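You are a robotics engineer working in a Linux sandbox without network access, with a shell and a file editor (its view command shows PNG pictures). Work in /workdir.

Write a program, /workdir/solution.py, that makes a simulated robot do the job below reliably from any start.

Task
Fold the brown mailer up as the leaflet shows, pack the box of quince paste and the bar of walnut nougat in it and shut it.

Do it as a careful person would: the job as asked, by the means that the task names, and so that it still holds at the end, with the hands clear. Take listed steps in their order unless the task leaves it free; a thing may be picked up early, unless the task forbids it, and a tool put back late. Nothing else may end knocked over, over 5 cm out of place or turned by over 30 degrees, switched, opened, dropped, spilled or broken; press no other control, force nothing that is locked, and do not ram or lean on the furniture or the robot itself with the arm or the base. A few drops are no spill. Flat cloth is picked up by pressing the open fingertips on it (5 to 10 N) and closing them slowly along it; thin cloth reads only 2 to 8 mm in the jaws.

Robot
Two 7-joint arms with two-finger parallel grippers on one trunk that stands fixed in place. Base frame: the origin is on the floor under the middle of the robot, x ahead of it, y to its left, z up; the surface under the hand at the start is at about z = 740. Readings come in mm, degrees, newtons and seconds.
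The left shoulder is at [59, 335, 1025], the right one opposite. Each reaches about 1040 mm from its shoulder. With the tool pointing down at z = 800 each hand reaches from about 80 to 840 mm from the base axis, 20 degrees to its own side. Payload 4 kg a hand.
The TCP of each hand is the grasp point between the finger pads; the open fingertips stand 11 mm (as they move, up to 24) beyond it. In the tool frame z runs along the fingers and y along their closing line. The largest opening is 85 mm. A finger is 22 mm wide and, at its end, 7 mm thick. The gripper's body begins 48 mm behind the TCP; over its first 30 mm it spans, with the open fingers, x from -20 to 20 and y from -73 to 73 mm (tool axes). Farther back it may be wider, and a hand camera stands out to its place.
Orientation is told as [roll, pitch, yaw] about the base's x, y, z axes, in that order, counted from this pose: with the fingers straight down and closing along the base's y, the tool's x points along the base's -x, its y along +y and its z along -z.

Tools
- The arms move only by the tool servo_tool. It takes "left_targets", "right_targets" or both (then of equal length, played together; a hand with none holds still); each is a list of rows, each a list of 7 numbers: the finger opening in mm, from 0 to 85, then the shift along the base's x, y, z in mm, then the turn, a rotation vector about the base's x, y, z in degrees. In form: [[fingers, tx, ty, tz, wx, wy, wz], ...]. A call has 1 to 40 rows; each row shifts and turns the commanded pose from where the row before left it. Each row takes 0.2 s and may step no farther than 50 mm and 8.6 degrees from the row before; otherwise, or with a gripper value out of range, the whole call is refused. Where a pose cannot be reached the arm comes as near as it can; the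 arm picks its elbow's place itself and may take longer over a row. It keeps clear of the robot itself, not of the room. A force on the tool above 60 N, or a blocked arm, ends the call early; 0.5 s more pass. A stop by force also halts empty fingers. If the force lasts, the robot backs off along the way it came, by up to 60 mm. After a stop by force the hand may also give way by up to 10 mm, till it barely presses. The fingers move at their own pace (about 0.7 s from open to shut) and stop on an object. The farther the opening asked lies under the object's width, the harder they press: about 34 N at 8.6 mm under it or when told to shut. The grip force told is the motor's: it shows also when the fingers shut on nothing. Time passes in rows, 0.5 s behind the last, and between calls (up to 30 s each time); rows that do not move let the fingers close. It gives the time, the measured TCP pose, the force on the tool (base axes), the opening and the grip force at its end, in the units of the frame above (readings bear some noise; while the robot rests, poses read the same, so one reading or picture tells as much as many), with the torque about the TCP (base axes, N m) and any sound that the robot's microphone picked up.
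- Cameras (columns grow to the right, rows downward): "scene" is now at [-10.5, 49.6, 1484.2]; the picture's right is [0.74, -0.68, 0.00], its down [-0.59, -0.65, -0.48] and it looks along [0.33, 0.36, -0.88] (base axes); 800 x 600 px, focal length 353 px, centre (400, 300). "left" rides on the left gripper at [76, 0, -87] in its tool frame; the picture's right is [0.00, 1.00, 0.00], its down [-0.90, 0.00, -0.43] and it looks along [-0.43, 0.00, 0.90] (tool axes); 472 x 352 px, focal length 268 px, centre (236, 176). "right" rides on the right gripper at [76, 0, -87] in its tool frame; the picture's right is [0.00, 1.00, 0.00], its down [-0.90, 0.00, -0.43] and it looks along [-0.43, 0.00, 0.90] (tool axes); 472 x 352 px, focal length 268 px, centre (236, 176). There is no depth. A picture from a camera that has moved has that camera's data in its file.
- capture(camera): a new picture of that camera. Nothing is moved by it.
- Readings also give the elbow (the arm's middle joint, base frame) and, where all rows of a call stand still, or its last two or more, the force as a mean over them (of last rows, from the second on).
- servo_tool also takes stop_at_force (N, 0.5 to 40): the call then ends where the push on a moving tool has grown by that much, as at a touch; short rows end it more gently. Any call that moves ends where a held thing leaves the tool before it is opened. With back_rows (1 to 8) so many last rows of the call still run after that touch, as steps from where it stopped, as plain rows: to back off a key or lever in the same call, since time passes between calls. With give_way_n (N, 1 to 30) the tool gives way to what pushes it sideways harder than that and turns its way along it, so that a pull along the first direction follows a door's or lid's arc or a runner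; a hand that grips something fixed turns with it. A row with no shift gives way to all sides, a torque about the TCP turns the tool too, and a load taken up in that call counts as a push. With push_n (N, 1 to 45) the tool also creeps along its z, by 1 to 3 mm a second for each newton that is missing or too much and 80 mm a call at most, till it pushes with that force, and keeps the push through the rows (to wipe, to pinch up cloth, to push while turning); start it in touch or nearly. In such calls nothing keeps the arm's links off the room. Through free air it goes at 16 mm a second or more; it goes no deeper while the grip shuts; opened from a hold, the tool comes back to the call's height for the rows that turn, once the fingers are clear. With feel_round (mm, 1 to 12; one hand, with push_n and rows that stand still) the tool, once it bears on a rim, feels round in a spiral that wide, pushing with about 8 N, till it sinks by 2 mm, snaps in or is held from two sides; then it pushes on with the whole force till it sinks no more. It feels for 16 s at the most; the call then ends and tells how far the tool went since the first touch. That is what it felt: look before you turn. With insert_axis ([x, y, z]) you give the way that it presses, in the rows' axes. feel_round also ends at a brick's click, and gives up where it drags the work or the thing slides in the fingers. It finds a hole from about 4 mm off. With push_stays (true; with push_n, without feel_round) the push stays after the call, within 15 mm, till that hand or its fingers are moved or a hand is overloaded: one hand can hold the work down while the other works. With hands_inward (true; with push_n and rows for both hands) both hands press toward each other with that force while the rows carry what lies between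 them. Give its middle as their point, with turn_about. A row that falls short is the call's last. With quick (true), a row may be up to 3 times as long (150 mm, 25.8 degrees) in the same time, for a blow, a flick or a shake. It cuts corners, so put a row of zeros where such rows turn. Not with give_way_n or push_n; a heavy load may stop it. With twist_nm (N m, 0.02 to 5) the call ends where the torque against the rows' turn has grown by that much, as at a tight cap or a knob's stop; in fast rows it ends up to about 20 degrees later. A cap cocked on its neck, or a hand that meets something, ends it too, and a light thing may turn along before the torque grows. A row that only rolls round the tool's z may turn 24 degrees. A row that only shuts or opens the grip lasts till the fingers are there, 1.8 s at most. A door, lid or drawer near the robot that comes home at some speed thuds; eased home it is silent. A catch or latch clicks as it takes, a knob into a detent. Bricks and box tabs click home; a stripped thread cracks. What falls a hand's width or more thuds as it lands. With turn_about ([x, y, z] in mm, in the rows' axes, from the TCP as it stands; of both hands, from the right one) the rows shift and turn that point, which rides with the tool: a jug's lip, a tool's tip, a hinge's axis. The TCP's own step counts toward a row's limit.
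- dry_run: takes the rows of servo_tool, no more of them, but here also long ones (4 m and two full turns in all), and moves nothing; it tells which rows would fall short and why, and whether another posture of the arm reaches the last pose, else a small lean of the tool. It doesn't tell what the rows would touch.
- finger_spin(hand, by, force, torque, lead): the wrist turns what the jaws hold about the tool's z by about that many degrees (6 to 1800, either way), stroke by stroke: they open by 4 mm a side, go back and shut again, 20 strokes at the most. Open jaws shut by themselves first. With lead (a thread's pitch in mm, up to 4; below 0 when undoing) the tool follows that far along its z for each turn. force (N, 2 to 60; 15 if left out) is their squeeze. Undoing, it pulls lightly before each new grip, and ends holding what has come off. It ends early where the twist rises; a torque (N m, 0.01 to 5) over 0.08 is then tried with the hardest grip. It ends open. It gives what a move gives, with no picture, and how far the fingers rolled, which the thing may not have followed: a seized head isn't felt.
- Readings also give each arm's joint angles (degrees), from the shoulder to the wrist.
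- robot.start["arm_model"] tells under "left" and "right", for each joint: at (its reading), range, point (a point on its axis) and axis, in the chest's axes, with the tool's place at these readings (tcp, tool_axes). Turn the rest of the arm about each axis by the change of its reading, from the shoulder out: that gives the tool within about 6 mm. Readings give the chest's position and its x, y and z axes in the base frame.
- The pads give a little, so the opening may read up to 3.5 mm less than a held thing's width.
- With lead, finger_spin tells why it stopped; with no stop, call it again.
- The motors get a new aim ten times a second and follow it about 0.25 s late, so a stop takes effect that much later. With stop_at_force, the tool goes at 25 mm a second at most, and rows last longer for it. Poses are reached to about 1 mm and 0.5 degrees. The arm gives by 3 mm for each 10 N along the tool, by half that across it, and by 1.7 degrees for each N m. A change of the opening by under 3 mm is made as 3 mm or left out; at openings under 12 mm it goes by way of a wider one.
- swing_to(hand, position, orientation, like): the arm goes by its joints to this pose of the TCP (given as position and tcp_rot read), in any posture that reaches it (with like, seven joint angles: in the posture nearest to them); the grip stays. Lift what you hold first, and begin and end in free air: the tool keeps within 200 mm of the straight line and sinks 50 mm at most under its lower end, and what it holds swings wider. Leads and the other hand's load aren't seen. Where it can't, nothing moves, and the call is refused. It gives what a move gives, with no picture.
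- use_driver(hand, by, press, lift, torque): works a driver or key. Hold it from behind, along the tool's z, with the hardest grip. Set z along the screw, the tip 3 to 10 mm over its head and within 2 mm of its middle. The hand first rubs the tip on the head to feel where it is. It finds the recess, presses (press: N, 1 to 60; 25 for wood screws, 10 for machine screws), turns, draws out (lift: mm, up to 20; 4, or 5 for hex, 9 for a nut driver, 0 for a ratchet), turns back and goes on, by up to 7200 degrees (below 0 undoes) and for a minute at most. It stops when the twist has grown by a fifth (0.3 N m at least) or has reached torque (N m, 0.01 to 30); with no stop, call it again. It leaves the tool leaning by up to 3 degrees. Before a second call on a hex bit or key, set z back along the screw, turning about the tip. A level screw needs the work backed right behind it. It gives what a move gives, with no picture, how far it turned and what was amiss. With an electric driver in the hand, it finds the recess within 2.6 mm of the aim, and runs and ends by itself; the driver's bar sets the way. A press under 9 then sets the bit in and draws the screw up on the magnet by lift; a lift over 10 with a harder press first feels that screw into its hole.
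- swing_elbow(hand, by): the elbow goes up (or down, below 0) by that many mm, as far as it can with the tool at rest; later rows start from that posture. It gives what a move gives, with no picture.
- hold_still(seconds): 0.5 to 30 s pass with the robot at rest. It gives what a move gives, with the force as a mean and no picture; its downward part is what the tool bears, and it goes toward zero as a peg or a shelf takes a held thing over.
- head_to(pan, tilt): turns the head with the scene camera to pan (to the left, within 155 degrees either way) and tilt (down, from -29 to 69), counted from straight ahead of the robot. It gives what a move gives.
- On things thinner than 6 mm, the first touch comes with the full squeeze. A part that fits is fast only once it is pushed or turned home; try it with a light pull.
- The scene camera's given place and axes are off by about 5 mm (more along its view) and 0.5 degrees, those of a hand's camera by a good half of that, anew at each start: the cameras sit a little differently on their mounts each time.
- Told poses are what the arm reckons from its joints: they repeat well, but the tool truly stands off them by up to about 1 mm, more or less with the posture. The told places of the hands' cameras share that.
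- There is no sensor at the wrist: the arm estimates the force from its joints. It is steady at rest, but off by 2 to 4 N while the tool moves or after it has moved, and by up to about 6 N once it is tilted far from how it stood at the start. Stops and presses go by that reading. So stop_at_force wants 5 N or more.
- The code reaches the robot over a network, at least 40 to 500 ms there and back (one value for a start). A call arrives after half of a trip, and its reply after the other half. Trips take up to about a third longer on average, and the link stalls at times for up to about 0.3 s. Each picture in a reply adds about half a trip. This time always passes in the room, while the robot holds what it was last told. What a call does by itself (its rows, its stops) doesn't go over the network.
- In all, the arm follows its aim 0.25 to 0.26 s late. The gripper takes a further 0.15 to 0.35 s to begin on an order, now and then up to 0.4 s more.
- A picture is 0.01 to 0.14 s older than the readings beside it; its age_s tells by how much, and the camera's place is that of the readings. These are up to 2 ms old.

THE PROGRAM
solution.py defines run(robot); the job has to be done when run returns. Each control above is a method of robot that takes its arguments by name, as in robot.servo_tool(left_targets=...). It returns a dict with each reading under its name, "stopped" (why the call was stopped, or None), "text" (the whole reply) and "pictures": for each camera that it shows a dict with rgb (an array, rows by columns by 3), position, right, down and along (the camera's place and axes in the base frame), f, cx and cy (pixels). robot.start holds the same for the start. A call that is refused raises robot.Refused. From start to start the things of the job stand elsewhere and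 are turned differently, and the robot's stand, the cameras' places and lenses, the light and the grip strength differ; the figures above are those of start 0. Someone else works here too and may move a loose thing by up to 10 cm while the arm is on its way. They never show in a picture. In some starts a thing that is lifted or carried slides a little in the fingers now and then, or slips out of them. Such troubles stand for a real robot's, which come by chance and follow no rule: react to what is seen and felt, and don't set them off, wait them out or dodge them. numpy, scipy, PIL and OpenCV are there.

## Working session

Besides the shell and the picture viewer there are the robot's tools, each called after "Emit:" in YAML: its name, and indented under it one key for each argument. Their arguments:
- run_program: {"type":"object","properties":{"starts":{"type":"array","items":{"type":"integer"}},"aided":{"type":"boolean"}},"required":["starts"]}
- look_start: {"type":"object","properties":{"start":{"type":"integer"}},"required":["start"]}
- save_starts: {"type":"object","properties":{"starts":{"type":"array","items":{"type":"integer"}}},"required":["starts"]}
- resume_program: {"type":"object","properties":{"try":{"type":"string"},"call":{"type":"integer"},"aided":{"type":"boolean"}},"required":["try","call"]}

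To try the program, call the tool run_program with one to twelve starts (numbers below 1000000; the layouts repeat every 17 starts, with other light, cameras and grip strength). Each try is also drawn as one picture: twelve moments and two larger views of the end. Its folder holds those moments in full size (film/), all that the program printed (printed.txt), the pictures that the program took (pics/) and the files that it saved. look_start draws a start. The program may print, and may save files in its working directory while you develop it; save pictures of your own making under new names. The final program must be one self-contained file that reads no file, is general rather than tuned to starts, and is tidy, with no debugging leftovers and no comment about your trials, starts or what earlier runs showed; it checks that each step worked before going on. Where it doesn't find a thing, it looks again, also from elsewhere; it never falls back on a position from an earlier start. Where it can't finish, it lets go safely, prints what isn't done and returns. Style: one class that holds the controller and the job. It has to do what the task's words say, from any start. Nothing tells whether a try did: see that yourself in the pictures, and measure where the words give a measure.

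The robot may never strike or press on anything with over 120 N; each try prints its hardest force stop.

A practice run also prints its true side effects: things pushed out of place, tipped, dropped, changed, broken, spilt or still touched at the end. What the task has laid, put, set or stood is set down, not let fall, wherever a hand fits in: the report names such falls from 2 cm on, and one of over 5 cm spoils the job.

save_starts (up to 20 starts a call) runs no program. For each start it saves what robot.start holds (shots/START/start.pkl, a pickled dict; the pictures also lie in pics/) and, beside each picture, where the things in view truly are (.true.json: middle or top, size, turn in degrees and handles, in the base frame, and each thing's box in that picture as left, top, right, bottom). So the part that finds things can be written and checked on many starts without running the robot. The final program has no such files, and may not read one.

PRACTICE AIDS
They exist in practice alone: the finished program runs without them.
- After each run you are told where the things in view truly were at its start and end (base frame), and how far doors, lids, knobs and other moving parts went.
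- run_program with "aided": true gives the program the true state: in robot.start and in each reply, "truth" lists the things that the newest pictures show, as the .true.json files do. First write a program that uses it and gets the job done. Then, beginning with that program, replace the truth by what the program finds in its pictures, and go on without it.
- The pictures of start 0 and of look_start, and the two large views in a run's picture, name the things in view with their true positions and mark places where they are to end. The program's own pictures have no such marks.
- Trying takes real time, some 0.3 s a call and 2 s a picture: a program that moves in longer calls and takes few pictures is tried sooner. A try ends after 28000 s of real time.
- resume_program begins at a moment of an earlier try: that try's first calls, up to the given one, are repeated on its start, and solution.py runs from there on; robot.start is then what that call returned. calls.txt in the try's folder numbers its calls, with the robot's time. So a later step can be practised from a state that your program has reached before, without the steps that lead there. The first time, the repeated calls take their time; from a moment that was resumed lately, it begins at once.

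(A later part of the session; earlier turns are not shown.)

View /workdir/pics/a.png

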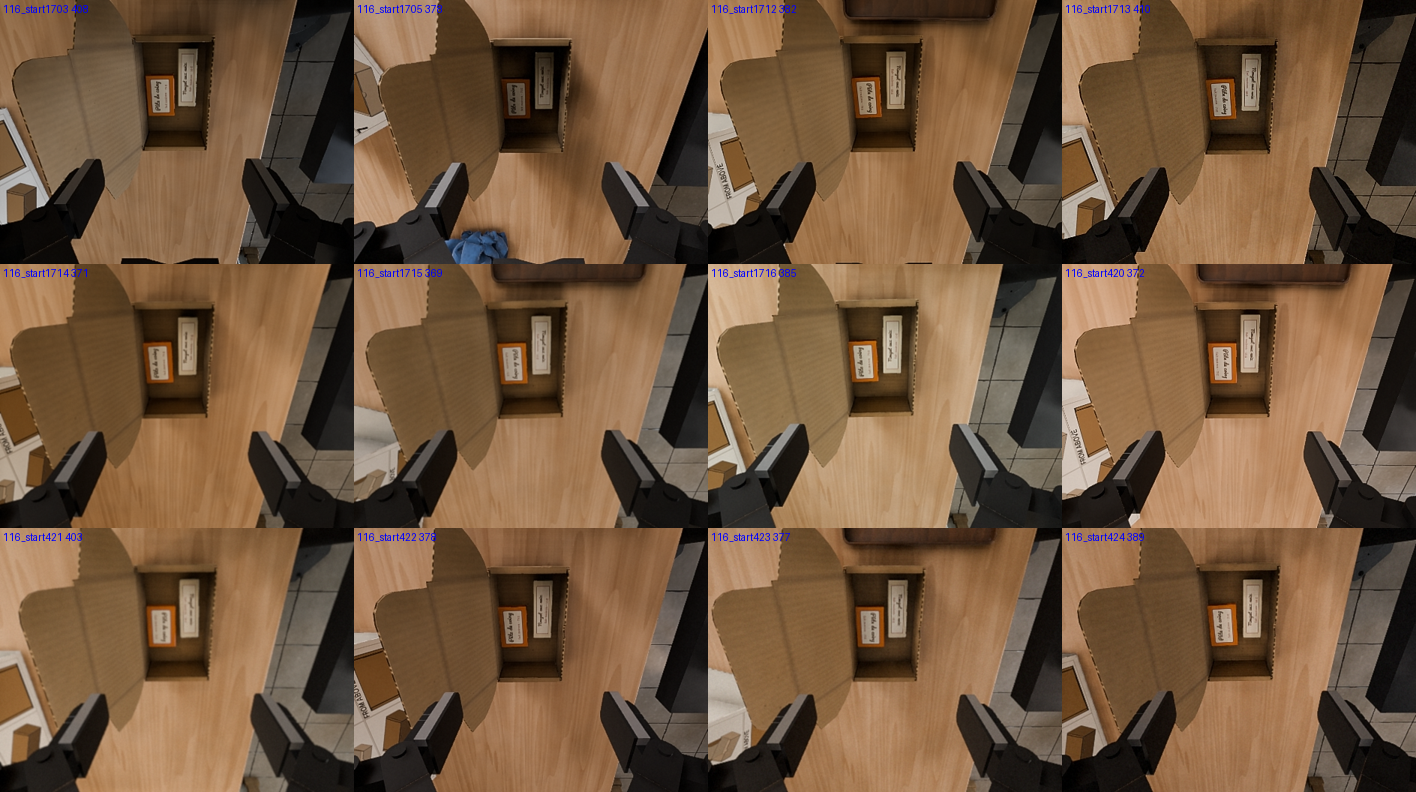

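View /workdir/pics/b.png

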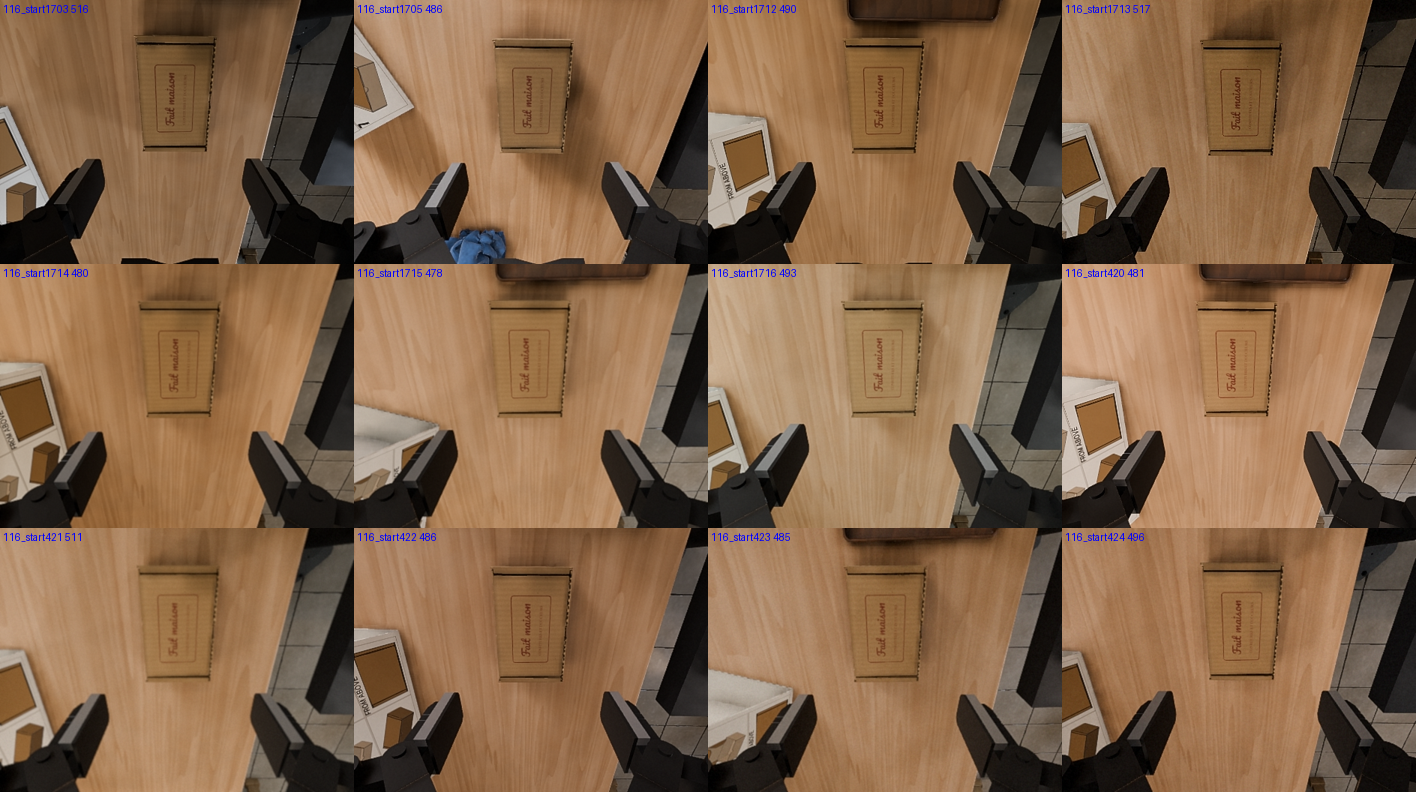

